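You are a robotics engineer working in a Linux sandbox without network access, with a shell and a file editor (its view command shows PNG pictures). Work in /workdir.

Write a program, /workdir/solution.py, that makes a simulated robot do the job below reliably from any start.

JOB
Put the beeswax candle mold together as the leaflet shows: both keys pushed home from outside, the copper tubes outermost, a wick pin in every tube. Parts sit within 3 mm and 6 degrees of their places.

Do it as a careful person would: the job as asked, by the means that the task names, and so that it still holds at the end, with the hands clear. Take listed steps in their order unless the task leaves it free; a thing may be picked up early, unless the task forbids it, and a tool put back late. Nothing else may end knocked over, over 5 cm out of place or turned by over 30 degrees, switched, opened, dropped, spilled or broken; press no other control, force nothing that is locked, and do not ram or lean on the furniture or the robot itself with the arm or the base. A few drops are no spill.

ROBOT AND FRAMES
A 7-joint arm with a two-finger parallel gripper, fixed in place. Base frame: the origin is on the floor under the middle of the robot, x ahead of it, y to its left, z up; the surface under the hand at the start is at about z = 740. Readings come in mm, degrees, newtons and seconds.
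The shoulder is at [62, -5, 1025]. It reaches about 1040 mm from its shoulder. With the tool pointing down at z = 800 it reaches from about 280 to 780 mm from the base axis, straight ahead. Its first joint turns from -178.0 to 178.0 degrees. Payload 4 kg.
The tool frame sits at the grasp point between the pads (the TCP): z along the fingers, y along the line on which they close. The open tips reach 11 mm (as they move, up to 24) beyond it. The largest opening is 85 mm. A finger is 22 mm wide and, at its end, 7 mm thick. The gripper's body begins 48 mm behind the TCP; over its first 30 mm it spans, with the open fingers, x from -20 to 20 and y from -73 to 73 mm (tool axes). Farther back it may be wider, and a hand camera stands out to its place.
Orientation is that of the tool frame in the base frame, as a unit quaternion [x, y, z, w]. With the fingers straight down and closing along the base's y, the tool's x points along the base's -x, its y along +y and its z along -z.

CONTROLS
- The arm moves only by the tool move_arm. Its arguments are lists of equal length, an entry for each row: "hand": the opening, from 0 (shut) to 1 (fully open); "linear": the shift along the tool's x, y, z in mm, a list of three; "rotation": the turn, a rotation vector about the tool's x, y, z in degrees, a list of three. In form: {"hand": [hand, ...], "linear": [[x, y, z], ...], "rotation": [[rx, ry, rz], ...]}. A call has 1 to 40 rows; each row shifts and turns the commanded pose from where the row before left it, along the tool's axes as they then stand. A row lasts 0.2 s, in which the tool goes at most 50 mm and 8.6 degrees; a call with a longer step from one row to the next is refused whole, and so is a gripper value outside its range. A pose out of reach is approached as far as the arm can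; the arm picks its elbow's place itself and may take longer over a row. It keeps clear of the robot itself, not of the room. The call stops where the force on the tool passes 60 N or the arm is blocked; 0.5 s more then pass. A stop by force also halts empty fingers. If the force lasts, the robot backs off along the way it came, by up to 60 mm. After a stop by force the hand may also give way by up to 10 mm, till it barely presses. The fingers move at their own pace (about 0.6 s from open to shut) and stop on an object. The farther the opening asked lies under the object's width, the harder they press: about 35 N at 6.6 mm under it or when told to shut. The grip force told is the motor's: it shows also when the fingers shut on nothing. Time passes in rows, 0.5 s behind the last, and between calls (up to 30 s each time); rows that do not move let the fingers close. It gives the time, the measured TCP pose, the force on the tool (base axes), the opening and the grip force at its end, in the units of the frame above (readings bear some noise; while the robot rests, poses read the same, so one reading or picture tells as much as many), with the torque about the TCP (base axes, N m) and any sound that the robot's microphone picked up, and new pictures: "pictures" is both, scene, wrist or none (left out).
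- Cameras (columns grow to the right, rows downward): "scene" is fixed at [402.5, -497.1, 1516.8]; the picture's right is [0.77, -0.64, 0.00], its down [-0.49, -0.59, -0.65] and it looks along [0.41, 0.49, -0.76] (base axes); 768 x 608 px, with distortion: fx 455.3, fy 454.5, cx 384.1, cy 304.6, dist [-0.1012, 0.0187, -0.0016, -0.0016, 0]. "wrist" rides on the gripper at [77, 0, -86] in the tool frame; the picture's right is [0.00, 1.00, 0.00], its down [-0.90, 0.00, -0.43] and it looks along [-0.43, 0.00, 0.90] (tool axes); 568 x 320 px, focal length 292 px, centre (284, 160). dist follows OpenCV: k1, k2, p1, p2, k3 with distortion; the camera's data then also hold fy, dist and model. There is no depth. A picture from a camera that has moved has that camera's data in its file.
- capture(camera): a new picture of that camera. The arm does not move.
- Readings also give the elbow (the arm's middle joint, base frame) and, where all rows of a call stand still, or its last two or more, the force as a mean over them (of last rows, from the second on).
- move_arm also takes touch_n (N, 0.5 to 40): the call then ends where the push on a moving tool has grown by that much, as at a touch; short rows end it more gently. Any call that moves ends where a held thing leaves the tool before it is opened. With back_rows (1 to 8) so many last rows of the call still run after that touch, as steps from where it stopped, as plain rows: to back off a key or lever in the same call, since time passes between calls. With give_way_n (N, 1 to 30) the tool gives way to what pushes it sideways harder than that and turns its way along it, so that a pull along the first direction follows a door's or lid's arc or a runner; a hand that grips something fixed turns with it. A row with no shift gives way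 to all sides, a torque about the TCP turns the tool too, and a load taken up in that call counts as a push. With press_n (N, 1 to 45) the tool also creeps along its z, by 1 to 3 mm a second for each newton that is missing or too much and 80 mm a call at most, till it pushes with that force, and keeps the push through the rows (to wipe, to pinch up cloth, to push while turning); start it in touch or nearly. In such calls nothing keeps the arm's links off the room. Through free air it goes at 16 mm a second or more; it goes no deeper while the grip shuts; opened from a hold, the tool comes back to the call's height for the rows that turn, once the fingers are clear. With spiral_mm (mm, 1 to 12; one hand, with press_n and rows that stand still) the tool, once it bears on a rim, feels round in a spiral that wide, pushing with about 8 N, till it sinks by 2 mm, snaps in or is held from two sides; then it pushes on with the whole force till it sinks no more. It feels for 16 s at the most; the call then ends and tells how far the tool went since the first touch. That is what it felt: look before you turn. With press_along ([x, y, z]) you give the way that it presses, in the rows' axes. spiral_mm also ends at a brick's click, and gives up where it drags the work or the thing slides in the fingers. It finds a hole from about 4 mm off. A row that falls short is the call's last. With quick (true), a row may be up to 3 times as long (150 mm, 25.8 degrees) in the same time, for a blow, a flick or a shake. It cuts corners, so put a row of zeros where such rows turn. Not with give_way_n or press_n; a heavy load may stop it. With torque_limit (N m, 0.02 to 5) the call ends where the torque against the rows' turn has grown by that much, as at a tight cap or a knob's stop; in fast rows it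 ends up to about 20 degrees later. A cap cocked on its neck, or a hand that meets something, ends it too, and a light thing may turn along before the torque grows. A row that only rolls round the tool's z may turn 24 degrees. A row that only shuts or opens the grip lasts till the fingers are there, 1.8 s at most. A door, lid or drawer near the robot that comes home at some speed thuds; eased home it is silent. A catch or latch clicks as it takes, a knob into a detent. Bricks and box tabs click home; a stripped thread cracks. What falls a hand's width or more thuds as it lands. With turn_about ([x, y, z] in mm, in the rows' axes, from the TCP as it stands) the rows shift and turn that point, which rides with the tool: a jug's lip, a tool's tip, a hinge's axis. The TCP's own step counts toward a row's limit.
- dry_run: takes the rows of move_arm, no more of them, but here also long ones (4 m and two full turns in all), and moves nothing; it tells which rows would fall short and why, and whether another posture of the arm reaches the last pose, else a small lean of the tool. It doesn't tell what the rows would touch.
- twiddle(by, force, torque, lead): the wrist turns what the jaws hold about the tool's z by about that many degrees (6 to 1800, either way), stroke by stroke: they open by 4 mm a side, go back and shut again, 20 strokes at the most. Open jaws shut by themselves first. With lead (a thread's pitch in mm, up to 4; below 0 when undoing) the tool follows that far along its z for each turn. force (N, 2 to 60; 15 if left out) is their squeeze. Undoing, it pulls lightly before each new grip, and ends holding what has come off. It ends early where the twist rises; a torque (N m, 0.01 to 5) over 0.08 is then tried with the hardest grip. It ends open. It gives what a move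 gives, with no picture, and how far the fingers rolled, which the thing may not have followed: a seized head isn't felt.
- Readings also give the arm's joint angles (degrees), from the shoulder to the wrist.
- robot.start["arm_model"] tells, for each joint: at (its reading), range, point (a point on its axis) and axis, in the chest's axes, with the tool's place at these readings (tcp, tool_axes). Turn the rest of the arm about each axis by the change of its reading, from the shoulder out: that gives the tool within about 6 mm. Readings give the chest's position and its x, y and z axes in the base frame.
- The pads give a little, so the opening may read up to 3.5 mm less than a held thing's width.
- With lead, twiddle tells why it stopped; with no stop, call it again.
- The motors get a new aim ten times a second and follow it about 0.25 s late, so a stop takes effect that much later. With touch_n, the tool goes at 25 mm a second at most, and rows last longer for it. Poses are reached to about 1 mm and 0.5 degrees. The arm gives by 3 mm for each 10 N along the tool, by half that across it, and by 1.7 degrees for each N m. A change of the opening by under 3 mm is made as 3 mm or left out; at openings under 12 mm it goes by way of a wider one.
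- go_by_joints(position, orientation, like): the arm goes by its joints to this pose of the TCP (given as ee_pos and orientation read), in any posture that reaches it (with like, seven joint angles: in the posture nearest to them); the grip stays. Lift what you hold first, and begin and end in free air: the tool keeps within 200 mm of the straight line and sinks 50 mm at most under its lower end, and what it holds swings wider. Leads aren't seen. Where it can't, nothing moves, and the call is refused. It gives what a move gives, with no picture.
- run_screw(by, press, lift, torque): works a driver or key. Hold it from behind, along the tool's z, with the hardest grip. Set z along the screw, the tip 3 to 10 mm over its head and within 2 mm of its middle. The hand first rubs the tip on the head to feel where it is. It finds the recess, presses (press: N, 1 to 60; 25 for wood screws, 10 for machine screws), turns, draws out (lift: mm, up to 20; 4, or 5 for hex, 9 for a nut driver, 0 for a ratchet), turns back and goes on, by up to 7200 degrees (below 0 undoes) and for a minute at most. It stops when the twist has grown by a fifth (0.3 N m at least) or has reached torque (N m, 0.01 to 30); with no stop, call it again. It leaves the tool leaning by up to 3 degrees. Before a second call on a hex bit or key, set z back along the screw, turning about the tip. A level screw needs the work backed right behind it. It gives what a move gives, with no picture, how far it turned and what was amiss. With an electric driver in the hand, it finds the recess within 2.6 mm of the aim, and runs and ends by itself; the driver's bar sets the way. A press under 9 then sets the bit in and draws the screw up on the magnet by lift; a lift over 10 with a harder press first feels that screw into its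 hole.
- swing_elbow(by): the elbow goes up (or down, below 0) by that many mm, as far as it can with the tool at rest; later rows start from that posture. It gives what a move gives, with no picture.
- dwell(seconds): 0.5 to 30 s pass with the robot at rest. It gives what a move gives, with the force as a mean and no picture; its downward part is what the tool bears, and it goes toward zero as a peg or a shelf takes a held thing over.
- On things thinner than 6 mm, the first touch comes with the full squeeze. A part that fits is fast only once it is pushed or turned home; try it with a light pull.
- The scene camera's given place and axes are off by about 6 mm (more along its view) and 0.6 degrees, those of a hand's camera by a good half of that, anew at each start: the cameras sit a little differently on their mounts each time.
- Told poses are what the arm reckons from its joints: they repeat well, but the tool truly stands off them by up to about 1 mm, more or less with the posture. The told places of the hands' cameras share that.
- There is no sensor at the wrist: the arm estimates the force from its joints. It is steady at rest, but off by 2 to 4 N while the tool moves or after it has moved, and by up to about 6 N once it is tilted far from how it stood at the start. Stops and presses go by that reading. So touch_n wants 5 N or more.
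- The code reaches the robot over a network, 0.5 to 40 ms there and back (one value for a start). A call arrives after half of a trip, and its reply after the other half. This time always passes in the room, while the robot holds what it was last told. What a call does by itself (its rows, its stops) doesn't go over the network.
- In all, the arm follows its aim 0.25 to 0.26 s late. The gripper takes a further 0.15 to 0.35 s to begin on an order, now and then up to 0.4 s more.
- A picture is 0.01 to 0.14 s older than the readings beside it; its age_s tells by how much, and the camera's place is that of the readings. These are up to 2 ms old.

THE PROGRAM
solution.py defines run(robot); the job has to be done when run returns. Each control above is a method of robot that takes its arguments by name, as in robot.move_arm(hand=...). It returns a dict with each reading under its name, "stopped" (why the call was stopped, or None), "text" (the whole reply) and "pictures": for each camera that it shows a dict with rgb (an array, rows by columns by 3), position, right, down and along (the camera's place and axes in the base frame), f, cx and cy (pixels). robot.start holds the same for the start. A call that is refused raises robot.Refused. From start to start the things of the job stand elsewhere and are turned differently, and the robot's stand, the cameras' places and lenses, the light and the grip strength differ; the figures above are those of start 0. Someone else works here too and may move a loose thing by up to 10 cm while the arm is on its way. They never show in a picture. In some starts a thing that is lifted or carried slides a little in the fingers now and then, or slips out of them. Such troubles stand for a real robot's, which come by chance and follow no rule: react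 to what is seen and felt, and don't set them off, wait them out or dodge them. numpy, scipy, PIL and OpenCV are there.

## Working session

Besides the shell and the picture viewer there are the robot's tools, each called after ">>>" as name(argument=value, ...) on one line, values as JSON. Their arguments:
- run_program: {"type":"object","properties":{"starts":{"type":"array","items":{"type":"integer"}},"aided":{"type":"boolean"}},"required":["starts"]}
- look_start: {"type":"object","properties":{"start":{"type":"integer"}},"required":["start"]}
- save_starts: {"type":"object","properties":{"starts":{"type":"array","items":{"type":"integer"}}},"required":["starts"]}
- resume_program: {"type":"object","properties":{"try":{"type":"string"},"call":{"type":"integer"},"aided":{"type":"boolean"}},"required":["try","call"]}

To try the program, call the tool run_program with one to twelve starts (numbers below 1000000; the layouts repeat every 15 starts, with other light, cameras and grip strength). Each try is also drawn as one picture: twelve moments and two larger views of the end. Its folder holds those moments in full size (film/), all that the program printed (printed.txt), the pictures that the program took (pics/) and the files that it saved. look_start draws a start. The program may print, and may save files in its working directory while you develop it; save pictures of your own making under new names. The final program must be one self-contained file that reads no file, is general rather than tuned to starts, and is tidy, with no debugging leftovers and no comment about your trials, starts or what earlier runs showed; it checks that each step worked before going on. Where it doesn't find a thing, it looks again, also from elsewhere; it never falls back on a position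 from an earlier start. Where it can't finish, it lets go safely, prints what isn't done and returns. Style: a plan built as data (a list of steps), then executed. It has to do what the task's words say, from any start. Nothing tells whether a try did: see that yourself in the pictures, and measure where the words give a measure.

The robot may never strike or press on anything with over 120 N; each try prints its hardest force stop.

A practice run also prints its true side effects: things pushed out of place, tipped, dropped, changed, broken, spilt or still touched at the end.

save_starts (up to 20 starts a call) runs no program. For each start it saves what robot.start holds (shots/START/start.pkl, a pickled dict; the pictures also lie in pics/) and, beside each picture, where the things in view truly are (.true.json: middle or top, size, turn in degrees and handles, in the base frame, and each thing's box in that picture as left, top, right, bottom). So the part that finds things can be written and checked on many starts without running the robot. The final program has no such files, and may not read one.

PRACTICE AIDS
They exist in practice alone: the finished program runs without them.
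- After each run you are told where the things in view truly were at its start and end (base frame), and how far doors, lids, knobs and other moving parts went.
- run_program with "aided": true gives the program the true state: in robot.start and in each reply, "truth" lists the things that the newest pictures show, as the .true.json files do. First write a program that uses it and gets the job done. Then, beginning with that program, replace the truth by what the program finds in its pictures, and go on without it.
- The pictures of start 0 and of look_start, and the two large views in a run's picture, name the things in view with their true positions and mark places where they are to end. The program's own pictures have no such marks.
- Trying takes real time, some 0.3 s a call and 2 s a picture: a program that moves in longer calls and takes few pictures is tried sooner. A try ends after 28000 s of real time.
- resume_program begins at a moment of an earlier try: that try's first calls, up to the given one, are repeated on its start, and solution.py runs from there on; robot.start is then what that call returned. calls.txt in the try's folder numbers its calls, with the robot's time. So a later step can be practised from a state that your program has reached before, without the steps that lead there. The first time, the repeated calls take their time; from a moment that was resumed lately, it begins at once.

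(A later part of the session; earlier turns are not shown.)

>>> run_program(starts=[1020,2031,2037,2029,2003])

```text
start 1020: the program ran to its end; ended at 1469 s after 493 calls; force stops 0; side effects: none; picture: runs/031_start1020/film.png
truly, at the start (base frame, mm): mold base middle [589.0, 135.0, 752.0], turned -40.0 degrees; sealing strip middle [625.0, 427.0, 758.0], turned 0.0 degrees; mold end middle [580.0, 363.0, 816.0], turned -90.0 degrees; locking key middle [599.0, 303.0, 750.0], turned -122.0 degrees; mold end middle [680.0, 363.0, 816.0], turned -90.0 degrees; locking key middle [496.0, 417.0, 758.0], turned -77.0 degrees; mold top middle [571.0, 545.0, 759.0], turned -164.0 degrees; copper tube middle [506.0, -198.0, 802.0], turned -87.0 degrees; wick pin middle [648.0, -121.0, 803.0], turned -87.0 degrees; pewter tube middle [472.0, -28.0, 751.0], turned 114.0 degrees; wick pin middle [652.0, -191.0, 803.0], turned -87.0 degrees; pewter tube middle [510.0, -268.0, 802.0], turned -87.0 degrees; wick pin middle [656.0, -261.0, 803.0], turned -87.0 degrees; pewter tube middle [571.0, -194.0, 802.0], turned -87.0 degrees; wick pin middle [712.0, -117.0, 803.0], turned -87.0 degrees; pewter tube middle [575.0, -264.0, 802.0], turned -87.0 degrees
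truly, at the end (base frame, mm): mold base middle [589.0, 135.0, 752.0], turned -40.0 degrees; sealing strip middle [590.0, 135.0, 764.0], turned 140.0 degrees; mold end middle [499.0, 210.0, 814.0], turned -40.0 degrees; locking key middle [685.0, 57.0, 863.0], turned -40.0 degrees; mold end middle [681.0, 60.0, 814.0], turned -40.0 degrees; locking key middle [495.0, 215.0, 863.0], turned 139.0 degrees; mold top middle [590.0, 135.0, 846.0], turned 140.0 degrees; copper tube middle [651.0, 84.0, 813.0], turned -15.0 degrees; wick pin middle [528.0, 187.0, 834.0], turned -129.0 degrees; pewter tube middle [627.0, 104.0, 813.0], turned 72.0 degrees; wick pin middle [554.0, 166.0, 834.0], turned -131.0 degrees; pewter tube middle [554.0, 166.0, 813.0], turned -81.0 degrees; wick pin middle [578.0, 145.0, 834.0], turned -130.0 degrees; pewter tube middle [578.0, 146.0, 813.0], turned -75.0 degrees; wick pin middle [603.0, 124.0, 834.0], turned -129.0 degrees; pewter tube middle [602.0, 125.0, 813.0], turned -69.0 degrees
sealing strip: no clear way for the hand
top: the arm stopped on its way: stopped in row 4: the held thing left the tool; the commanded pose is now the measured one
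the top slipped out of the fingers
tube 1: the copper slipped out of the fingers
The mold is assembled.

start 2031: the program ran to its end; ended at 1016 s after 349 calls; force stops 0; side effects: none; picture: runs/031_start2031/film.png
truly, at the start (base frame, mm): mold base middle [544.0, 81.0, 752.0], turned 1.0 degrees; sealing strip middle [578.0, 367.0, 758.0], turned -5.0 degrees; mold end middle [528.0, 307.0, 816.0], turned -95.0 degrees; locking key middle [469.0, 252.0, 750.0], turned -176.0 degrees; mold end middle [628.0, 299.0, 816.0], turned -95.0 degrees; locking key middle [397.0, 342.0, 758.0], turned -16.0 degrees; mold top middle [545.0, 445.0, 764.0], turned -5.0 degrees; copper tube middle [446.0, -240.0, 802.0], turned -87.0 degrees; wick pin middle [588.0, -163.0, 803.0], turned -87.0 degrees; pewter tube middle [582.0, -386.0, 751.0], turned -122.0 degrees; wick pin middle [592.0, -233.0, 803.0], turned -87.0 degrees; pewter tube middle [450.0, -310.0, 802.0], turned -87.0 degrees; wick pin middle [596.0, -303.0, 803.0], turned -87.0 degrees; pewter tube middle [545.0, -216.0, 802.0], turned -92.0 degrees; wick pin middle [653.0, -160.0, 803.0], turned -87.0 degrees; pewter tube middle [515.0, -306.0, 802.0], turned -87.0 degrees
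truly, at the end (base frame, mm): mold base middle [545.0, 81.0, 752.0], turned 1.0 degrees; sealing strip middle [545.0, 81.0, 764.0], turned 1.0 degrees; mold end middle [427.0, 78.0, 814.0], turned 1.0 degrees; locking key middle [669.0, 84.0, 863.0], turned 1.0 degrees; mold end middle [663.0, 83.0, 814.0], turned 1.0 degrees; locking key middle [422.0, 79.0, 863.0], turned -179.0 degrees; mold top middle [546.0, 81.0, 846.0], turned 1.0 degrees; copper tube middle [466.0, 80.0, 813.0], turned -50.0 degrees; wick pin middle [466.0, 79.0, 834.0], turned -90.0 degrees; pewter tube middle [593.0, 82.0, 813.0], turned 148.0 degrees; wick pin middle [497.0, 79.0, 834.0], turned -89.0 degrees; pewter tube middle [497.0, 80.0, 813.0], turned -36.0 degrees; wick pin middle [529.0, 80.0, 834.0], turned -88.0 degrees; pewter tube middle [530.0, 80.0, 813.0], turned -51.0 degrees; wick pin middle [561.0, 82.0, 834.0], turned -92.0 degrees; pewter tube middle [561.0, 82.0, 813.0], turned -35.0 degrees
The mold is assembled.

start 2037: the program ran to its end; ended at 1330 s after 470 calls; force stops 0; side effects: none; picture: runs/031_start2037/film.png
truly, at the start (base frame, mm): mold base middle [537.0, 41.0, 752.0], turned 35.0 degrees; sealing strip middle [575.0, 377.0, 758.0], turned 0.0 degrees; mold end middle [530.0, 313.0, 816.0], turned -90.0 degrees; locking key middle [421.0, 375.0, 758.0], turned 0.0 degrees; mold end middle [630.0, 313.0, 816.0], turned -90.0 degrees; locking key middle [617.0, 246.0, 750.0], turned -18.0 degrees; mold top middle [543.0, 537.0, 756.0], turned 50.0 degrees; copper tube middle [464.0, -246.0, 802.0], turned -90.0 degrees; wick pin middle [610.0, -178.0, 803.0], turned -90.0 degrees; pewter tube middle [464.0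, -387.0, 751.0], turned 80.0 degrees; wick pin middle [611.0, -248.0, 803.0], turned -90.0 degrees; pewter tube middle [464.0, -316.0, 802.0], turned -90.0 degrees; wick pin middle [610.0, -318.0, 803.0], turned -90.0 degrees; pewter tube middle [756.0, -308.0, 751.0], turned -43.0 degrees; wick pin middle [675.0, -178.0, 803.0], turned -90.0 degrees; pewter tube middle [564.0, -281.0, 802.0], turned 147.0 degrees
truly, at the end (base frame, mm): mold base middle [537.0, 42.0, 752.0], turned 35.0 degrees; sealing strip middle [538.0, 42.0, 764.0], turned 35.0 degrees; mold end middle [440.0, -26.0, 814.0], turned -145.0 degrees; locking key middle [436.0, -29.0, 863.0], turned -145.0 degrees; mold end middle [635.0, 109.0, 814.0], turned -145.0 degrees; locking key middle [639.0, 113.0, 863.0], turned 35.0 degrees; mold top middle [538.0, 41.0, 846.0], turned 35.0 degrees; copper tube middle [473.0, -4.0, 813.0], turned -49.0 degrees; wick pin middle [472.0, -4.0, 834.0], turned -56.0 degrees; pewter tube middle [550.0, 51.0, 813.0], turned 161.0 degrees; wick pin middle [498.0, 14.0, 834.0], turned -54.0 degrees; pewter tube middle [499.0, 14.0, 813.0], turned -54.0 degrees; wick pin middle [525.0, 33.0, 834.0], turned -58.0 degrees; pewter tube middle [577.0, 70.0, 813.0], turned -73.0 degrees; wick pin middle [551.0, 52.0, 834.0], turned -55.0 degrees; pewter tube middle [525.0, 33.0, 813.0], turned -175.0 degrees
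tube 5: the fingers did not close on the pewter
tube 5: the fingers did not close on the pewter
tube 5: the fingers did not close on the pewter
The mold is assembled.

start 2029: the program ran to its end; ended at 806 s after 220 calls; force stops 0; side effects: none; picture: runs/031_start2029/film.png
truly, at the start (base frame, mm): mold base middle [486.0, 223.0, 752.0], turned 151.0 degrees; sealing strip middle [525.0, 527.0, 758.0], turned 0.0 degrees; mold end middle [480.0, 463.0, 816.0], turned -90.0 degrees; locking key middle [353.0, 517.0, 758.0], turned -10.0 degrees; mold end middle [580.0, 463.0, 816.0], turned -90.0 degrees; locking key middle [374.0, 427.0, 758.0], turned -28.0 degrees; mold top middle [447.0, 655.0, 759.0], turned 18.0 degrees; copper tube middle [378.0, -77.0, 802.0], turned -88.0 degrees; wick pin middle [522.0, -4.0, 803.0], turned -88.0 degrees; pewter tube middle [512.0, -226.0, 751.0], turned -85.0 degrees; wick pin middle [524.0, -74.0, 803.0], turned -88.0 degrees; pewter tube middle [381.0, -147.0, 802.0], turned -88.0 degrees; wick pin middle [526.0, -144.0, 803.0], turned -88.0 degrees; pewter tube middle [443.0, -75.0, 802.0], turned -88.0 degrees; wick pin middle [587.0, -2.0, 803.0], turned -88.0 degrees; pewter tube middle [446.0, -145.0, 802.0], turned -88.0 degrees
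truly, at the end (base frame, mm): mold base middle [487.0, 223.0, 752.0], turned 151.0 degrees; sealing strip middle [487.0, 223.0, 764.0], turned -29.0 degrees; mold end middle [383.0, 279.0, 814.0], turned -28.0 degrees; locking key middle [377.0, 282.0, 863.0], turned 152.0 degrees; mold end middle [590.0, 166.0, 814.0], turned -29.0 degrees; locking key middle [596.0, 164.0, 863.0], turned -29.0 degrees; mold top middle [487.0, 222.0, 846.0], turned 151.0 degrees; copper tube middle [417.0, 261.0, 813.0], turned -59.0 degrees; wick pin middle [522.0, -4.0, 803.0], turned -88.0 degrees; pewter tube middle [529.0, 199.0, 813.0], turned -138.0 degrees; wick pin middle [524.0, -74.0, 803.0], turned -88.0 degrees; pewter tube middle [444.0, 245.0, 813.0], turned -63.0 degrees; wick pin middle [526.0, -144.0, 803.0], turned -88.0 degrees; pewter tube middle [473.0, 229.0, 813.0], turned -84.0 degrees; wick pin middle [587.0, -2.0, 803.0], turned -88.0 degrees; pewter tube middle [500.0, 215.0, 813.0], turned -76.0 degrees
tube 6: the arm stopped on its way: stopped in row 10: the held thing left the tool; the commanded pose is now the measured one
the copper slipped out of the fingers
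tube 6: the copper cannot be grasped where it is
tube 6: the copper cannot be grasped where it is
tube 6: the copper cannot be grasped where it is
tube 6: the copper cannot be grasped where it is
Not done: tube 6, wick pin 1, wick pin 2, wick pin 3, wick pin 4, wick pin 5, wick pin 6, last check

start 2003: the program ran to its end; ended at 1034 s after 334 calls; force stops 0; side effects: none; picture: runs/031_start2003/film.png
truly, at the start (base frame, mm): mold base middle [486.0, 152.0, 752.0], turned 78.0 degrees; sealing strip middle [575.0, 427.0, 758.0], turned 0.0 degrees; mold end middle [530.0, 363.0, 816.0], turned -90.0 degrees; locking key middle [421.0, 425.0, 758.0], turned 0.0 degrees; mold end middle [630.0, 363.0, 816.0], turned -90.0 degrees; locking key middle [464.0, 330.0, 758.0], turned 0.0 degrees; mold top middle [535.0, 502.0, 764.0], turned 0.0 degrees; copper tube middle [430.0, -195.0, 802.0], turned -90.0 degrees; wick pin middle [575.0, -127.0, 803.0], turned -90.0 degrees; pewter tube middle [455.0, -48.0, 751.0], turned -112.0 degrees; wick pin middle [576.0, -197.0, 803.0], turned -90.0 degrees; pewter tube middle [430.0, -265.0, 802.0], turned -90.0 degrees; wick pin middle [575.0, -267.0, 803.0], turned -90.0 degrees; pewter tube middle [495.0, -195.0, 802.0], turned -90.0 degrees; wick pin middle [640.0, -127.0, 803.0], turned -90.0 degrees; pewter tube middle [722.0, -262.0, 751.0], turned 164.0 degrees
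truly, at the end (base frame, mm): mold base middle [486.0, 153.0, 752.0], turned 78.0 degrees; sealing strip middle [487.0, 153.0, 764.0], turned 78.0 degrees; mold end middle [462.0, 37.0, 814.0], turned -103.0 degrees; locking key middle [512.0, 273.0, 863.0], turned 78.0 degrees; mold end middle [511.0, 268.0, 814.0], turned -102.0 degrees; locking key middle [461.0, 32.0, 863.0], turned -103.0 degrees; mold top middle [486.0, 152.0, 846.0], turned 78.0 degrees; copper tube middle [470.0, 74.0, 813.0], turned -31.0 degrees; wick pin middle [470.0, 74.0, 834.0], turned -12.0 degrees; pewter tube middle [497.0, 199.0, 813.0], turned -133.0 degrees; wick pin middle [477.0, 105.0, 834.0], turned -11.0 degrees; pewter tube middle [477.0, 105.0, 813.0], turned -9.0 degrees; wick pin middle [483.0, 136.0, 834.0], turned -12.0 degrees; pewter tube middle [483.0, 136.0, 813.0], turned -21.0 degrees; wick pin middle [490.0, 169.0, 834.0], turned -11.0 degrees; pewter tube middle [491.0, 168.0, 813.0], turned 57.0 degrees
tube 6: the copper slipped out of the fingers
The mold is assembled.
```

```bash
cd /workdir && tail -60 runs/031_start2029/log.txt | cut -c1-220; ls runs/031_start2029 runs/031_start2029/film; ls runs/031_start2029/pics | tail -40
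```

```text
[170  534  788 118] locate pewter [ 445.1 -145.2  802.1] up [  0.   0. 100.] moved 0.8
[170  534  788 119] pick pewter cost 0.3 at (0, 0, 47) w28.4 tilt 0 open 48 room 31 to base [500.7 215.1 812.5]
[172  538  792 119]   study pewter 0.67 [ 0.3  0.2 -0. ] [0.  0.1 0. ]
[174  542  796 119]   grip err [0.1 0.  0.2] [-0.   0.   0.4] F [ 1.6 -0.9  0.9]
[175  544  801 119]   hold [ 0. -0. -0.] [-0.   0.2 -0. ] w 27.7
[175  544  801 119] put cost 0.3 tilt 0 open 48 early 4.5 room 40 on base
[176  549  811 120]   hold [ 0.3  0.1 -0. ] [-0.1  0.2  0. ] w 27.7
[176  549  811 120]   mold 0.73 [ 0.4 -0.3  0. ] [0. 0. 0.]
[181  563  830 120]   mold 0.76 [-0.2  0.2  0. ] [0.  0.  0.1]
[181  563  830 120]   study pewter 0.6 [-0.5  0.2  2.1] [0.2 0.1 5. ]
[181  563  830 120] SEATED pewter
[181  563  830 120] ===== tube 5
[183  572  841 122]   study pewter 0.73 [-0.  -0.3 -0.4] [-2.2 -0.7  0.2]
[183  572  841 122] locate pewter [ 512.  -226.4  751.9] up [-99.  -9.   6.] moved 1.0
[183  572  843 124] pick pewter cost 6.9 at (0, 0, 47) w28.4 tilt 44 open 48 room 16 to base [528.9 199.6 812.5]
[186  580  850 124]   study pewter 0.73 [-0.2  0.4 -0. ] [-0.   0.2 -0. ]
[188  584  854 124]   grip err [0.5 0.1 0.2] [-0.1 -0.1  0. ] F [ 4.3  1.  -0.6]
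[189  585  857 125]   hold [ 0.  -0.6  0.6] [ 0.1  0.3 -0.1] w 27.7
[189  585  857 125] put cost 2.6 tilt 45 open 48 early 0 room 31 on base
[191  593  873 125]   hold [ 0.2 -0.1 -0.1] [ 0.   0.2 -0. ] w 27.7
[191  593  873 125]   mold 0.68 [ 0.6 -0.1  0. ] [ 0.   0.  -0.1]
[196  607  894 126]   mold 0.77 [-0.   0.5  0. ] [0.  0.  0.1]
[196  607  894 126]   study pewter 0.66 [-0.1 -0.2  0.9] [ 0.  -0.2  4.4]
[196  607  894 126] SEATED pewter
[196  607  894 126] ===== tube 6
[198  617  910 131]   study copper 0.78 [ 0.1  0.8 -0.3] [0.1 0.3 0.1]
[198  617  910 131] locate copper [403.4  36.9 755.4] up [-99.  14.  -2.] moved 1.0
[198  617  915 135] pick copper cost 12.9 at (0, 0, 47) w28.4 tilt 34 open 35 room 7 to rack [ 380.5 -147.6  802.1]
[199  623  920 135]   grip err [ 0.4  0.2 -0.2] [0.2 0.  0.1] F [-0.9 -0.6  0.1]
[200  625  922 136]   study copper 0.74 [0.3 0.3 0. ] [-0.  -0.1 -0. ]
[202  629  927 136]   grip err [-0.1  0.4 -0. ] [0.2 0.3 0.1] F [1.2 1.2 1. ]
[203  631  932 136]   hold [ 1.1 -0.9 -2. ] [ 0.1  2.3 -0.2] w 28.1
[203  631  932 136] put cost 6.7 tilt 77 open 48 early 0 room 28 on rack
[205  638  946 136]   study rack 0.69 [ 0.5 -0.2 -0. ] [-0.   0.1  0.1]
[206  641  951 136]    reply stopped in row 10: the held thing left the tool; the commanded pose is now the measured one |  F [ 3.8 -1.1 -1.2] w 17.9
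[206  641  951 136] PRINT tube 6: the arm stopped on its way: stopped in row 10: the held thing left the tool; the commanded pose is now the measured one
[206  641  951 136] PRINT the copper slipped out of the fingers
[211  655  965 137]   study copper 0.01 [-0.5  0.3  0.7] [ 0.4 -0.5  0. ]
[211  655  969 141]   study copper 0.01 [-0.9  0.4  0.4] [ 0.1 -2.1 -0.1]
[211  655  969 141]   study copper 0.72 [80.5 49.4 -1.8] [-71.8  62.6  73.7]
[211  655  969 141]   study copper 0.73 [80.5 49.3 -1.8] [-63.8  75.5  86.6]
[213  667  980 141]   study copper 0.66 [0.1 0.3 1.8] [0.  5.6 0.1]
[213  667  981 142]   study copper 0.66 [0.1 0.3 1.9] [-0.4  9.1  0.4]
[213  667  981 142]   study copper 0.67 [0.1 0.3 1.9] [-0.6 10.3  0.4]
[213  667  981 142]   study copper 0.67 [0.1 0.3 1.9] [-0.6 10.3  0.4]
[213  667  981 142] locate copper [ 492.9 -108.9  760.1] up [-10.  99.   7.] moved 137.3
[213  667 1117 271] PRINT tube 6: the copper cannot be grasped where it is
[213  667 1117 271] ===== tube 6
[215  702 1155 279]   study copper 0.74 [-0.2 -0.  -0.1] [ 0.2 -0.7 -0.2]
[215  702 1155 279] locate copper [ 492.6 -108.9  760. ] up [-9. 99.  7.] moved 0.5
[215  702 1284 404] PRINT tube 6: the copper cannot be grasped where it is
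[215  702 1284 404] ===== tube 6
[217  738 1322 412]   study copper 0.74 [-0.  -0.3  0.1] [ 0.1 -1.1  0. ]
[217  738 1322 412] locate copper [ 492.6 -109.2  760.2] up [-10.  99.   7.] moved 0.3
[217  738 1440 528] PRINT tube 6: the copper cannot be grasped where it is
[217  738 1440 528] ===== tube 6
[219  774 1479 536]   study copper 0.73 [ 0.1 -0.   0.2] [-0.3  0.4  0.1]
[219  774 1479 536] locate copper [ 492.7 -109.2  760.4] up [-10.  99.   6.] moved 0.5
[219  774 1598 654] PRINT tube 6: the copper cannot be grasped where it is
[220  806 1625 654] PRINT Not done: tube 6, wick pin 1, wick pin 2, wick pin 3, wick pin 4, wick pin 5, wick pin 6, last check
runs/031_start2029:
calls.txt
film
film.png
joints.txt
log.txt
o031_hold.jpg
o033_hold.jpg
o046_hold.jpg
o047_hold.jpg
o060_hold.jpg
o061_hold.jpg
o073_hold.jpg
o075_hold.jpg
o087_hold.jpg
o088_hold.jpg
o108_hold.jpg
o110_hold.jpg
o111_hold.jpg
o135_hold.jpg
o136_hold.jpg
o148_hold.jpg
o149_hold.jpg
o161_hold.jpg
o162_hold.jpg
o175_hold.jpg
o176_hold.jpg
o189_hold.jpg
o191_hold.jpg
o203_hold.jpg
pics
printed.txt
s022_sealingstrip.pkl
s022_survey.pkl
s038_end1.pkl
s053_end2.pkl
s066_top.pkl
s080_key1.pkl
s101_key2.pkl
s127_tube1.pkl
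s141_tube2.pkl
s154_tube3.pkl
s167_tube4.pkl
s181_tube5.pkl
s196_tube6.pkl
s213_tube6.pkl
s215_tube6.pkl
s217_tube6.pkl
solution.py

runs/031_start2029/film:
00_0s.png
01_38s.png
02_80s.png
03_140s.png
04_181s.png
05_227s.png
06_274s.png
07_344s.png
08_431s.png
09_534s.png
10_663s.png
11_806s.png
233_wrist.json
233_wrist.png
234_wrist.json
234_wrist.png
235_wrist.json
235_wrist.png
237_wrist.json
237_wrist.png
241_wrist.json
241_wrist.png
242_wrist.json
242_wrist.png
243_wrist.json
243_wrist.png
244_wrist.json
244_wrist.png
246_wrist.json
246_wrist.png
247_wrist.json
247_wrist.png
248_wrist.json
248_wrist.png
249_wrist.json
249_wrist.png
250_wrist.json
250_wrist.png
252_wrist.json
252_wrist.png
253_wrist.json
253_wrist.png
255_wrist.json
255_wrist.png
256_wrist.json
256_wrist.png
257_wrist.json
257_wrist.png
259_wrist.json
259_wrist.png
260_wrist.json
260_wrist.png
```

View /workdir/runs/031_start2029/film.png

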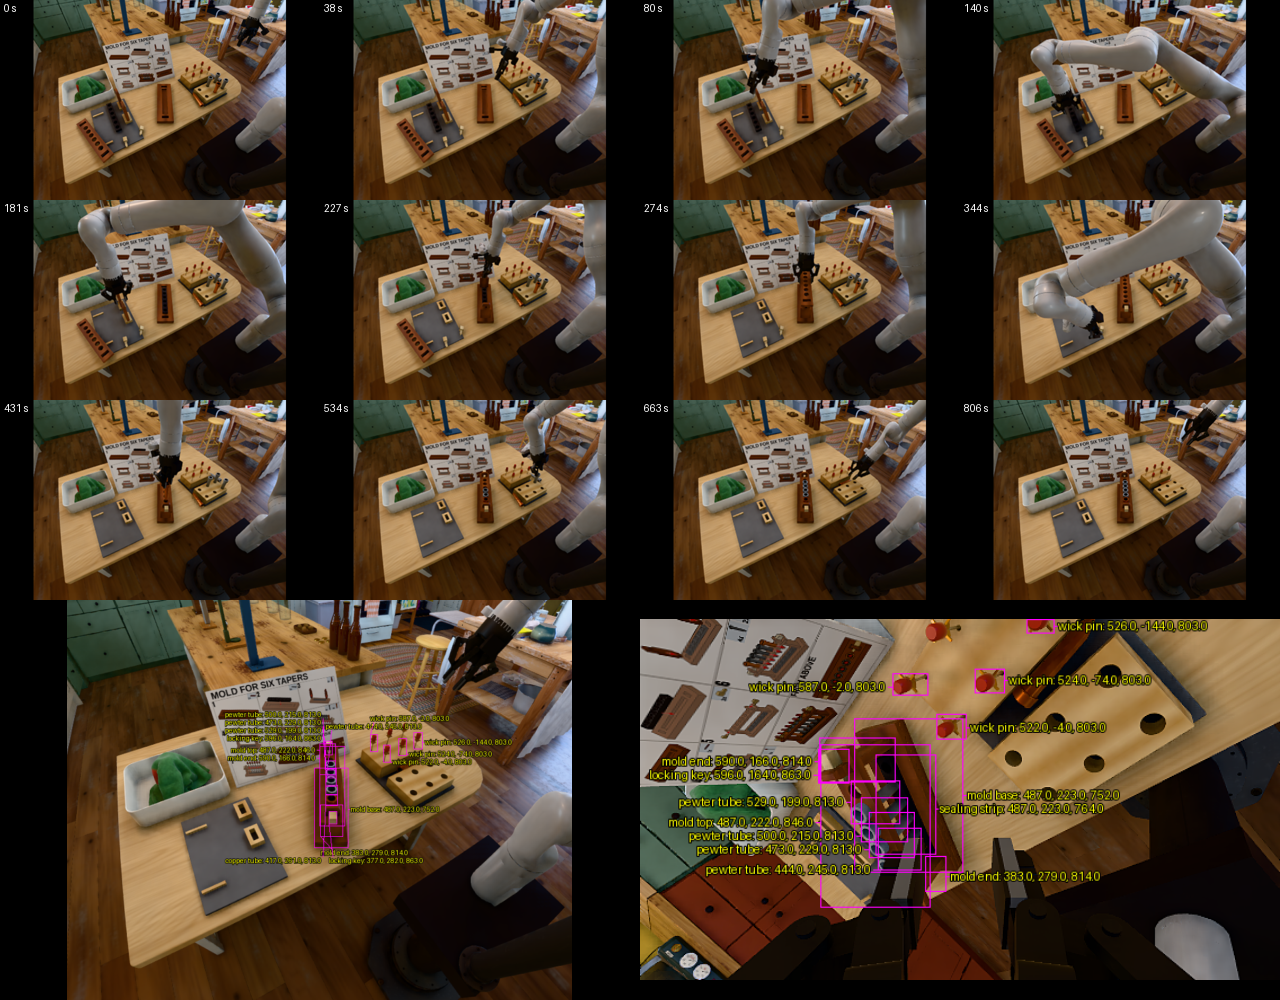

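```bash
cd /workdir && python dev/mont.py v/a.png 2 1.3 runs/031_start2029/pics/{247,248,249,250}_wrist.png && cat src/20_parts.py && cat src/55_grasp.py
```

```text
# ---------------------------------------------------------------- the things of the job

TABLE = 740.0
TALLEST = 145.0
FLOORS = [TABLE + height for height in (4, 24, 50, 114)]
END_X = 118.0
TUBE_X = (np.arange(6) - 2.5) * 32.0
RACK_HOLES = [(x, y) for x in (-105.0, -40.0) for y in (-70.0, 0.0, 70.0)]
SOCKETS = [(-5.0, -72.0), (95.0, -72.0)]
TRAY_HEIGHT = 8.0
RACK_HEIGHT = 43.6
KNOB, ROD_TIP = 45 * Z, -55.5 * Z

# Where parts can wait: on which carrier, at which poses on it, and from what height they are lowered there.
TUBE_HOMES = ("rack", [pose((x, y, 62)) for x, y in RACK_HOLES], 46)
HOMES = {"pewter": TUBE_HOMES, "copper": TUBE_HOMES,
         "pin": ("rack", [pose((x, y, 63.2)) for x in (40, 105) for y in (-70, 0, 70)], 60),
         "end": ("tray", [flat(x, y, 75.5, 90) for x, y in SOCKETS], 28),
         "strip": ("tray", [pose((x, y, 18)) for x, y in ((0, 15), (40, -8))], 20),
         "top": ("tray", [pose((0, -5, 15)), pose((0, 67, 23.5))], 24)}


def tube_shape(metal):
    return Shape([(metal, lathe((14.2, 54), (14.2, 40))), (metal, lathe((11.1, 40), (9.35, -38), (3.55, -54)))],
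                 [(ring(10.1, 54), Z)], step=3.0)


def pin_shape():
    fin = np.vstack([box(17, 2.4, (26, 30.5)), rectangle(6, 2.4, 19)])
    cross = [("brass", c @ turn(Z, a)) for a in (0, 90) for c in (box(26, 2.4, (30.5, 33)), fin)]
    return Shape([("red", lathe((5.6, 55.5), (7.4, 52.3), (7.4, 33))),
                  ("steel", np.vstack([ring(1.55, z, sides=12) for z in (ROD_TIP[2], 30.5)]))] + cross, step=2.5)


def end_shape():
    hole = np.array([(0, -5.7, 38.4), (0, 5.7, 38.4), (0, 5.7, 51.1), (0, -5.7, 51.1)])
    return Shape([("wood", box(14, 56, (-49.5, 25))),
                  ("wood", np.vstack([box(14, 36, (25, 62.5)), rectangle(9, 28, 67)])),
                  ("wood", np.vstack([box(14, 36, (-63, -49.5)), rectangle(9, 30, -67)]))],
                 [(hole + 7 * s * X, s * X) for s in (-1, 1)], step=3.0)


SHAPES = {
    "base": Shape([("wood", box(290, 90, 24))],
                  [(rectangle(197.8, 31.7, 12), Z)] + [(rectangle(15.2, 37.2, 12, s * END_X), Z) for s in (-1, 1)]),
    "strip": Shape([("rubber", box(196, 30, 20))], [(ring(9.7, 10, x), Z) for x in TUBE_X]),
    "end": end_shape(),
    "top": Shape([("wood", box(290, 56, 14))],
                 [(c, s * Z) for s in (-1, 1) for c in [ring(11.8, 7 * s, x) for x in TUBE_X]
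                  + [rectangle(15.4, 37.4, 7 * s, x) for x in (-END_X, END_X)]]),
    "key": Shape([("cream", box((2, 24), 18, (-10, 9.6))),
                  ("cream", np.vstack([box((-18, 2), 10.3, (-10, 1.1)), box((-24, -23), 6, (-8, -1))]))], step=2.0),
    "pewter": tube_shape("pewter"),
    "copper": tube_shape("copper"),
    "pin": pin_shape(),
    "tray": Shape([("slate", box(299.5, 209.5, (0, TRAY_HEIGHT)))]
                  + [("pine", box(60, 38, (8, 26)) + (x, y, 0)) for x, y in SOCKETS]
                  + [("pine", box(8, 60, (8, 16.5)) + (x, 67, 0)) for x in (-96, 96)], step=6.0),
    "rack": Shape([("slate", box(279.5, 209.5, (0, TRAY_HEIGHT))),
                   ("pine", box((-130, -15), 190, (8, RACK_HEIGHT))), ("pine", box((20, 125), 190, (8, 58)))],
                  [(ring(11.3, RACK_HEIGHT, x, y, 12), Z) for x, y in RACK_HOLES], step=6.0),
    "leaflet": Shape([("white", box((0, 3), 410, (0, 298)) @ turn(Y, 30).T + (-94, 0, 1.5)),
                      ("white", box(188, 410, (0, 2)))], step=10.0),
    "pan": Shape([("laundry", np.vstack([ring(radius, z, x, y, 12) for radius, z in ((32, 0), (35, 74))
                                         for x, y, _ in rectangle(160, 220, 0)]))], step=10.0),
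}

# The ways each thing can rest, as turns from upright; things that stay where they are only stand level.
UPRIGHT = np.eye(3)
STANCES = {"strip": [UPRIGHT, turn(X, 90)], "top": [UPRIGHT], "end": [UPRIGHT, turn(Y, 90)],
           "key": [UPRIGHT, turn(Y, 90), turn(X, 90), turn(X, -90), turn(Y, -16) @ turn(X, 180)],
           "pewter": [UPRIGHT, turn(Y, 25), turn(Y, 86.5), turn(Y, 180)],
           "pin": [UPRIGHT, turn(Y, 98) @ turn(Z, 45), turn(Y, 180)]}
STANCES["copper"] = STANCES["pewter"]
TUBES = ("pewter", "copper")
ROUND = (*TUBES, "pin")
INVENTORY = {"base": 1, "leaflet": 1, "pan": 1, "rack": 1, "top": 1, "end": 2, "strip": 1, "tray": 1,
             "pin": 6, "pewter": 4, "copper": 2, "key": 2}
LARGE = list(INVENTORY)[:8]
SCENERY = ("leaflet", "pan")
CARRIERS = ("rack", "tray")
HALF_TURN = [np.eye(4), spin(Z, 180)]
SYMMETRY = {"base": HALF_TURN, "strip": HALF_TURN, "top": HALF_TURN, "end": HALF_TURN, "pan": HALF_TURN,
            "pin": [spin(Z, a) for a in range(0, 360, 90)]}

# Poses in which a thing looks much the same, and which a search therefore tries as well.
HOLE_SHIFTS = [pose((32 * holes, 0, 0)) for holes in range(-5, 6) if holes]
LOOKALIKES = {"strip": HOLE_SHIFTS, "top": HOLE_SHIFTS, "pewter": [spin(Y, 173)], "copper": [spin(Y, 173)],
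              "key": [spin(X, a) for a in (90, 180, 270)],
              "leaflet": [pose((0, y, 0)) for y in range(-90, 91, 12)]}

# Ranges of red over green, blue over green and brightness, as logarithms and relative to the table's.
COLOURS = {"table": ((-0.04, 0.07), (-0.25, 0.08), (-0.5, 0.3)), "pine": ((-0.03, 0.25), (-1.8, -0.07), (-1.3, 0.2)),
           "cream": ((-0.16, 0.1), (-0.6, 0.27), (-1.0, 0.5)), "wood": ((0.27, 0.95), (-1.6, 0.2), (-2.4, -0.2)),
           "copper": ((0.2, 0.95), (-2.2, 0.1), (-2.4, 0.2)), "red": ((0.8, 2.0), (-1.6, 0.6), (-1.5, 0.0)),
           "pewter": ((-0.55, -0.05), (0.1, 0.85), (-1.55, 0.4)), "slate": ((-0.55, 0.05), (0.2, 0.9), (-2.4, -0.45)),
           "rubber": ((-0.13, 0.55), (0.05, 1.1), (-3.2, -1.35)), "white": ((-0.4, -0.06), (0.17, 0.7), (-0.8, 0.5)),
           "laundry": ((-1.8, -0.05), (-0.4, 0.7), (-1.6, 0.5))}


def apart(kind, poses, T):
    """How far any corner of a thing at each of these poses is from where T puts it, symmetry allowed for."""
    corners = SHAPES[kind].corners
    girth = 0.5 if kind == "pin" else kind not in ROUND
    marks = box(*np.column_stack([corners.min(0), corners.max(0)])) * (girth, girth, 1)
    placed = marks @ poses[..., :3, :3].mT + poses[..., None, :3, 3]
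    return np.min([np.linalg.norm(placed - apply(T @ S, marks), axis=-1).max(-1)
                   for S in SYMMETRY.get(kind, [np.eye(4)])], axis=0)


@dataclass(eq=False)
class Thing:
    kind: str
    pose: np.ndarray
    place: np.ndarray = None  # its pose relative to the base, once it belongs to the mold
    astray: bool = False  # it has fallen, and lies only somewhere near its pose
    fumbles: tuple = ()  # tool poses from which a grasp has failed

    @property
    def shape(self):
        return SHAPES[self.kind]

    @property
    def body(self):
        return self.shape, self.pose


# ---------------------------------------------------------------- the hand

def tip_reach(width):
    """How far the finger tips stand beyond the TCP at this opening."""
    return np.sqrt(57.15 ** 2 - (width / 2 - 4.9) ** 2) - 32.6


@lru_cache(maxsize=None)
def finger_shape(width):
    """Both fingers in the tool frame at an opening in whole mm."""
    def link(half, *outline):
        return np.array([(x, y, z) for x in (-half, half) for y, z in outline], float)

    y, z = width / 2, tip_reach(width)
    elbow = 54 + 0.2 * width
    finger = [link(11, (y, z - 38), (y, z - 3), (y + 7, z - 3), (y + 7, z - 38)),
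              link(8, (y, z - 3), (y, z), (y + 7, z), (y + 7, z - 3)),
              link(8, (y + 7, z - 42), (y + 7, z - 6.5), (y + 13.5, z - 6.5), (y + 13.5, z - 42)),
              link(14, (y + 1, z - 38), (y + 15, z - 38), (y + 32, z - 46), (y + 32, z - 58), (y + 1, z - 54)),
              link(14, (y + 19, z - 52), (y + 32, z - 48), (elbow + 2, -64), (elbow, -88), (30, -92)),
              link(20, (y + 1, z - 42), (y + 14, z - 42), (22, -80), (5, -80))]
    return Shape([("hand", c * (1, s, 1)) for c in finger for s in (-1, 1)])


WRIST = Shape([("hand", c) for c in (
    box(40, 84, (-80, -52)), lathe((42, -76), (44, -140)), lathe((48, -140), (50, -360)),
    box((66, 106), 40, (-122, -86)), box((40, 100), 96, (-200, -122)), box((-76, -40), 44, (-140, -88)))], step=8.0)


# ---------------------------------------------------------------- grasps

@dataclass(eq=False)
class Pinch:
    """Where the pads can close on a part: about a point, along an axis, with the tips so far beyond it."""
    centre: tuple
    axis: np.ndarray
    width: float
    depths: tuple
    cost: float = 0.0


TUBE_PINCHES = [Pinch((0, 0, 47), Y, 28.4, (5, 8, 2, -1)), Pinch((0, 0, 24), Y, 21.5, (5, 2), 1.0),
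                Pinch((0, 0, 0), Y, 20.4, (5, 2), 1.0), Pinch((0, 0, -26), Y, 19.2, (4, 1), 1.2)]
PINCHES = {
    "strip": [Pinch((x, 0, 4), Y, 30, (4, 7, 2), abs(x) / 50) for x in (0, -16, 16, -32, 32, -64, 64)]
    + [Pinch((x, y, 0), Z, 20, (4,), 1 + abs(x) / 50) for x in (0, -32, 32) for y in (-9, 9)],
    "end": [Pinch((0, 0, 48), X, 14, (14, 6)), Pinch((0, 0, 48), Y, 36, (14, 6, 2, -1), 0.3),
            Pinch((0, 0, 0), Y, 56, (4,), 1.0)],
    "top": [Pinch((x, 0, 0), Y, 56, (8, 5, 2, -1), abs(x) / 25) for x in (0, -20, 20, -40, 40, -80, 80, -120, 120)]
    + [Pinch((x, 0, 0), turn(X, a) @ Y, 57.7, (5, 3), 3 + abs(x) / 25) for x in (0, -40, 40, -80, 80) for a in (-14, 14)],
    "key": [Pinch((16.5, 0, 0), Y, 18, (7, 4, 1)), Pinch((20, 0, 0), Y, 18, (7, 4, 1), 0.5),
            Pinch((14, 0, 0), Z, 19.6, (6, 3), 0.5), Pinch((0, 0, -4.5), X, 48, (4, 0), 1.0)],
    "pewter": TUBE_PINCHES, "copper": TUBE_PINCHES,
    "pin": [Pinch((0, 0, 48), turn(Z, a) @ Y, 14.8, (12, 8, 5, 2), abs(a) / 200) for a in (0, -22, 22, -34, 34, 45)]
    + [Pinch((0, 0, 42), turn(Z, 45) @ Y, 14.8, (0, -2), 1.2)]
    + [Pinch((0, 0, z), turn(Z, a) @ Y, 3.1, (6,), 6 - z / 30) for z in (2, -20, -40) for a in (45, 20, 70)],
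}
MARGINS = (10.0, 6.0, 3.5)
APPROACH = 45.0
STEEPEST = 80.0
CAMERA_TO_PADS = (-77, 0, 100)  # a part that points this way in the tool's axes does not show its pitch
CLEAR, GRAZING = 1.2, -1.0  # the room that the hand keeps, as a rule and as a last resort


@lru_cache(maxsize=None)
def holds(kind, grain):
    """All ways in which the hand fits round a part: the cost, the pinch, and the tool's pose in the part's frame."""
    found, part = [], SHAPES[kind]
    for pinch in PINCHES[kind]:
        first = -Z if pinch.axis @ Z == 0 else X
        axes = (pinch.axis, -pinch.axis)
        for y, pitch, (rank, depth) in itertools.product(axes, range(0, 360, grain), enumerate(pinch.depths)):
            z = turn(y, pitch) @ first
            tool = pose(pinch.centre - z * (tip_reach(pinch.width) - depth), np.column_stack([np.cross(y, z), y, z]))
            hand = finger_shape(round(pinch.width + 5)), WRIST
            if all(clearance(shape, tool, [(part, np.eye(4))], -FAR) > 1.8
                   and clearance(part, np.eye(4), [(shape, tool)], -FAR) > 1.8 for shape in hand):
                end_on = (kind in ROUND) * max(0, 25 - angle(tool[:3, :3] @ CAMERA_TO_PADS, -Z))
                found.append((pinch.cost + 0.25 * rank + end_on / 2, pinch, tool))
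    return found


def equivalents(kind, T, grain):
    """The turns of a part at T about its own origin that change nothing."""
    if kind not in TUBES:
        return SYMMETRY.get(kind, [np.eye(4)])
    level = heading(T[2, :2]) if T[2, 2] < 0.99 else 0.0
    return [spin(Z, level + a) for a in range(0, 360, grain)]


def backward(tool):
    """The way in which the hand comes and goes: as nearly upward as the pads allow."""
    return unit(Z - tool[2, 1] * tool[:3, 1])


@dataclass(eq=False)
class Place:
    """Where a part is to go: its pose on a carrier (or on the table), the start of its last straight way there
    in its own axes, and by how much it may be let go early on that way."""
    carrier: Thing
    local: np.ndarray
    entry: np.ndarray
    early: float = 0.0

    @property
    def pose(self):
        return self.carrier.pose @ self.local if self.carrier else self.local

    @property
    def way(self):
        return self.pose[:3, :3] @ self.entry


@dataclass(eq=False)
class Dock:
    """The hand at one end of a move: the part's equivalent turn there, the opening, and how early it lets go."""
    cost: float
    twist: np.ndarray
    opening: float
    early: float


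@dataclass(eq=False)
class Grasp:
    cost: float
    pinch: Pinch
    hold: np.ndarray
    take: Dock
    place: Place


def resting(T):
    """The place from which a part that lies at T is lifted."""
    return Place(None, T, 60 * T[2, :3])


class Berth:
    """Judges the ways in which the hand can be at a place with a part, among the other things: in steps of
    `grain` degrees, and keeping `least` mm clear."""

    def __init__(self, planner, thing, place, grain=15, least=CLEAR):
        self.planner, self.kind, self.place, self.grain, self.least = planner, thing.kind, place, grain, least
        self.bodies, self.fumbles = planner.bodies(thing), thing.fumbles
        self.twists = np.array(equivalents(thing.kind, place.pose, grain))
        self.options, self.docks = {}, {}

    def ranked(self, tool):
        """The part's equivalent turns that put the tool in reach and not too aslant, cheapest first."""
        key, kinematics = tool.tobytes(), self.planner.kinematics
        if key not in self.options:
            poses = self.place.pose @ self.twists @ tool
            cost = (np.degrees(np.arccos(np.clip(-poses[:, 2, 2], -1, 1))) / 30) ** 2 + (poses[:, 2, 1] / 0.3) ** 2
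            room = kinematics.room(poses)
            cost += np.maximum(0, 30 - room) / 40 + np.abs(kinematics.posture(poses)[3]) / 400
            for T in self.fumbles:
                cost += 2 * (np.linalg.norm((poses - T)[:, :3, 3], axis=1) < 8) * (angle(poses[:, :3, 2], T[:3, 2]) < 20)
            good = (room > 0) & (-poses[:, 2, 2] > np.cos(np.radians(STEEPEST)))
            self.options[key] = [(cost[i], self.twists[i]) for i in np.argsort(cost) if good[i]]
        return self.options[key]

    def dock(self, tool, width):
        """The cheapest of those turns that leaves room for the hand, both holding and open, or None."""
        key, gap, way = tool.tobytes(), self.planner.gap, self.place.way
        if key in self.docks:
            return self.docks[key]
        best, shorts = None, sorted({0, self.place.early / 2, self.place.early})
        for (cost, twist), short in itertools.product(self.ranked(tool), shorts):
            cost += 0.06 * short
            if best and cost >= best.cost:
                continue
            T = shifted(self.place.pose @ twist @ tool, unit(way) * short)
            holding = [shifted(T, way * share) for share in (0.3, 0.6, 1)]
            leaving = [shifted(T, backward(T) * by) for by in (0, 10, 25, APPROACH)]
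            shut = gap([T], width, self.bodies)[0]
            if shut < self.least or self.planner.kinematics.room(np.array([holding[-1], leaving[-1]])).min() < 0:
                continue
            shut = min(shut, gap(holding, width, self.bodies).min())
            for rank, margin in enumerate(MARGINS):
                opening = min(width + 2 * margin, FULL_WIDTH)
                spare = min(shut, gap(leaving, opening, self.bodies).min())
                total = cost + 0.25 * rank + 0.12 * max(0, 4 - spare)
                if spare >= self.least and (not best or total < best.cost):
                    best = Dock(total, twist, opening, short)
                if spare >= min(shut, 4):
                    break
        self.docks[key] = best
        return best


def best_grasp(source, goal=None):
    """The best way to take a part from one berth and to set it down in another, or None."""
    ends, best = [source, goal] if goal else [source], None
    options = [(cost + sum(end.ranked(tool)[0][0] for end in ends), cost, pinch, tool)
               for cost, pinch, tool in holds(source.kind, source.grain) if all(end.ranked(tool) for end in ends)]
    for bound, cost, pinch, tool in sorted(options, key=lambda option: option[0]):
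        if best and bound >= best.cost:
            break
        if all(end.dock(tool, pinch.width) for end in ends):
            docks = [end.dock(tool, pinch.width) for end in ends]
            cost += sum(dock.cost for dock in docks)
            if not best or cost < best.cost:
                best = Grasp(cost, pinch, inv(tool), docks[0], goal and goal.place)
    return best


def pusher(planner, thing, way, distance):
    """A tool pose with the shut fingers just behind a part, from which they can push it that far, or None."""
    middle, others = thing.pose[:3, 3], planner.bodies(thing)
    behind = middle + way * (((apply(thing.pose, thing.shape.corners) - middle) @ way).min() - 20)
    floor = max(TABLE, thing.shape.lowest(thing.pose))
    leans = [(0, 0), *itertools.product((8, 16, 25, 35, 45), range(0, 360, 20))]
    for (lean, toward), height, yaw in itertools.product(leans, (3, 6, 9), range(0, 360, 90)):
        z = leaning(heading(way) + toward, lean)
        tool = pose(behind - tip_reach(0) * z, pointing(z, heading(way) + yaw))
        tool = shifted(tool, (floor + height - finger_shape(0).lowest(tool)) * Z)
        path = np.array([shifted(tool, by * way) for by in np.linspace(0, distance + 10, 7)]
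                        + [shifted(tool, rise * Z) for rise in (APPROACH / 2, APPROACH)])
        if (planner.kinematics.room(path).min() > 0 and planner.gap([tool], 0, planner.bodies())[0] > 1
                and planner.gap(path, 0, others).min() > 2):
            return tool
    return None


def best_push(planner, thing, table_top):
    """A push that brings a part to a roomier place where it can be grasped: the tool's pose and the shift, or None.
    Short pushes along the part's own axes are preferred, for it goes straightest that way."""
    T = thing.pose @ equivalents(thing.kind, thing.pose, 15)[0]
    along = heading(T[:3, 2] if T[2, 2] ** 2 < 0.5 else T[:3, 0])
    inside = max(table_top.distance(T[:3, 3]) + 10, -60)
    slants, distances = np.array(list(itertools.product(range(0, 360, 30), (20, 30, 45, 70, 100, 140)))).T
    ways = np.array([turn(Z, along + slant) @ X for slant in slants])
    merit = planner.roominess(thing, table_top, T[:3, 3] + ways * distances[:, None])
    merit -= distances / 3 + 15 * (slants % 90 > 0)
    for way, distance in ((ways[i], distances[i]) for i in np.argsort(-merit)):
        path = [shifted(T, by * way + 2 * Z) for by in range(10, distance + 1, 5)]
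        unhindered = clearance(thing.shape, path, planner.bodies(thing), -FAR).min() > -2
        if unhindered and table_top.distance(path[-1][:3, 3]) < inside:
            tool, there = pusher(planner, thing, way, distance), resting(shifted(T, distance * way))
            if tool is not None and best_grasp(Berth(planner, thing, there, least=CLEAR + 1)):
                return tool, distance * way
    return None
```

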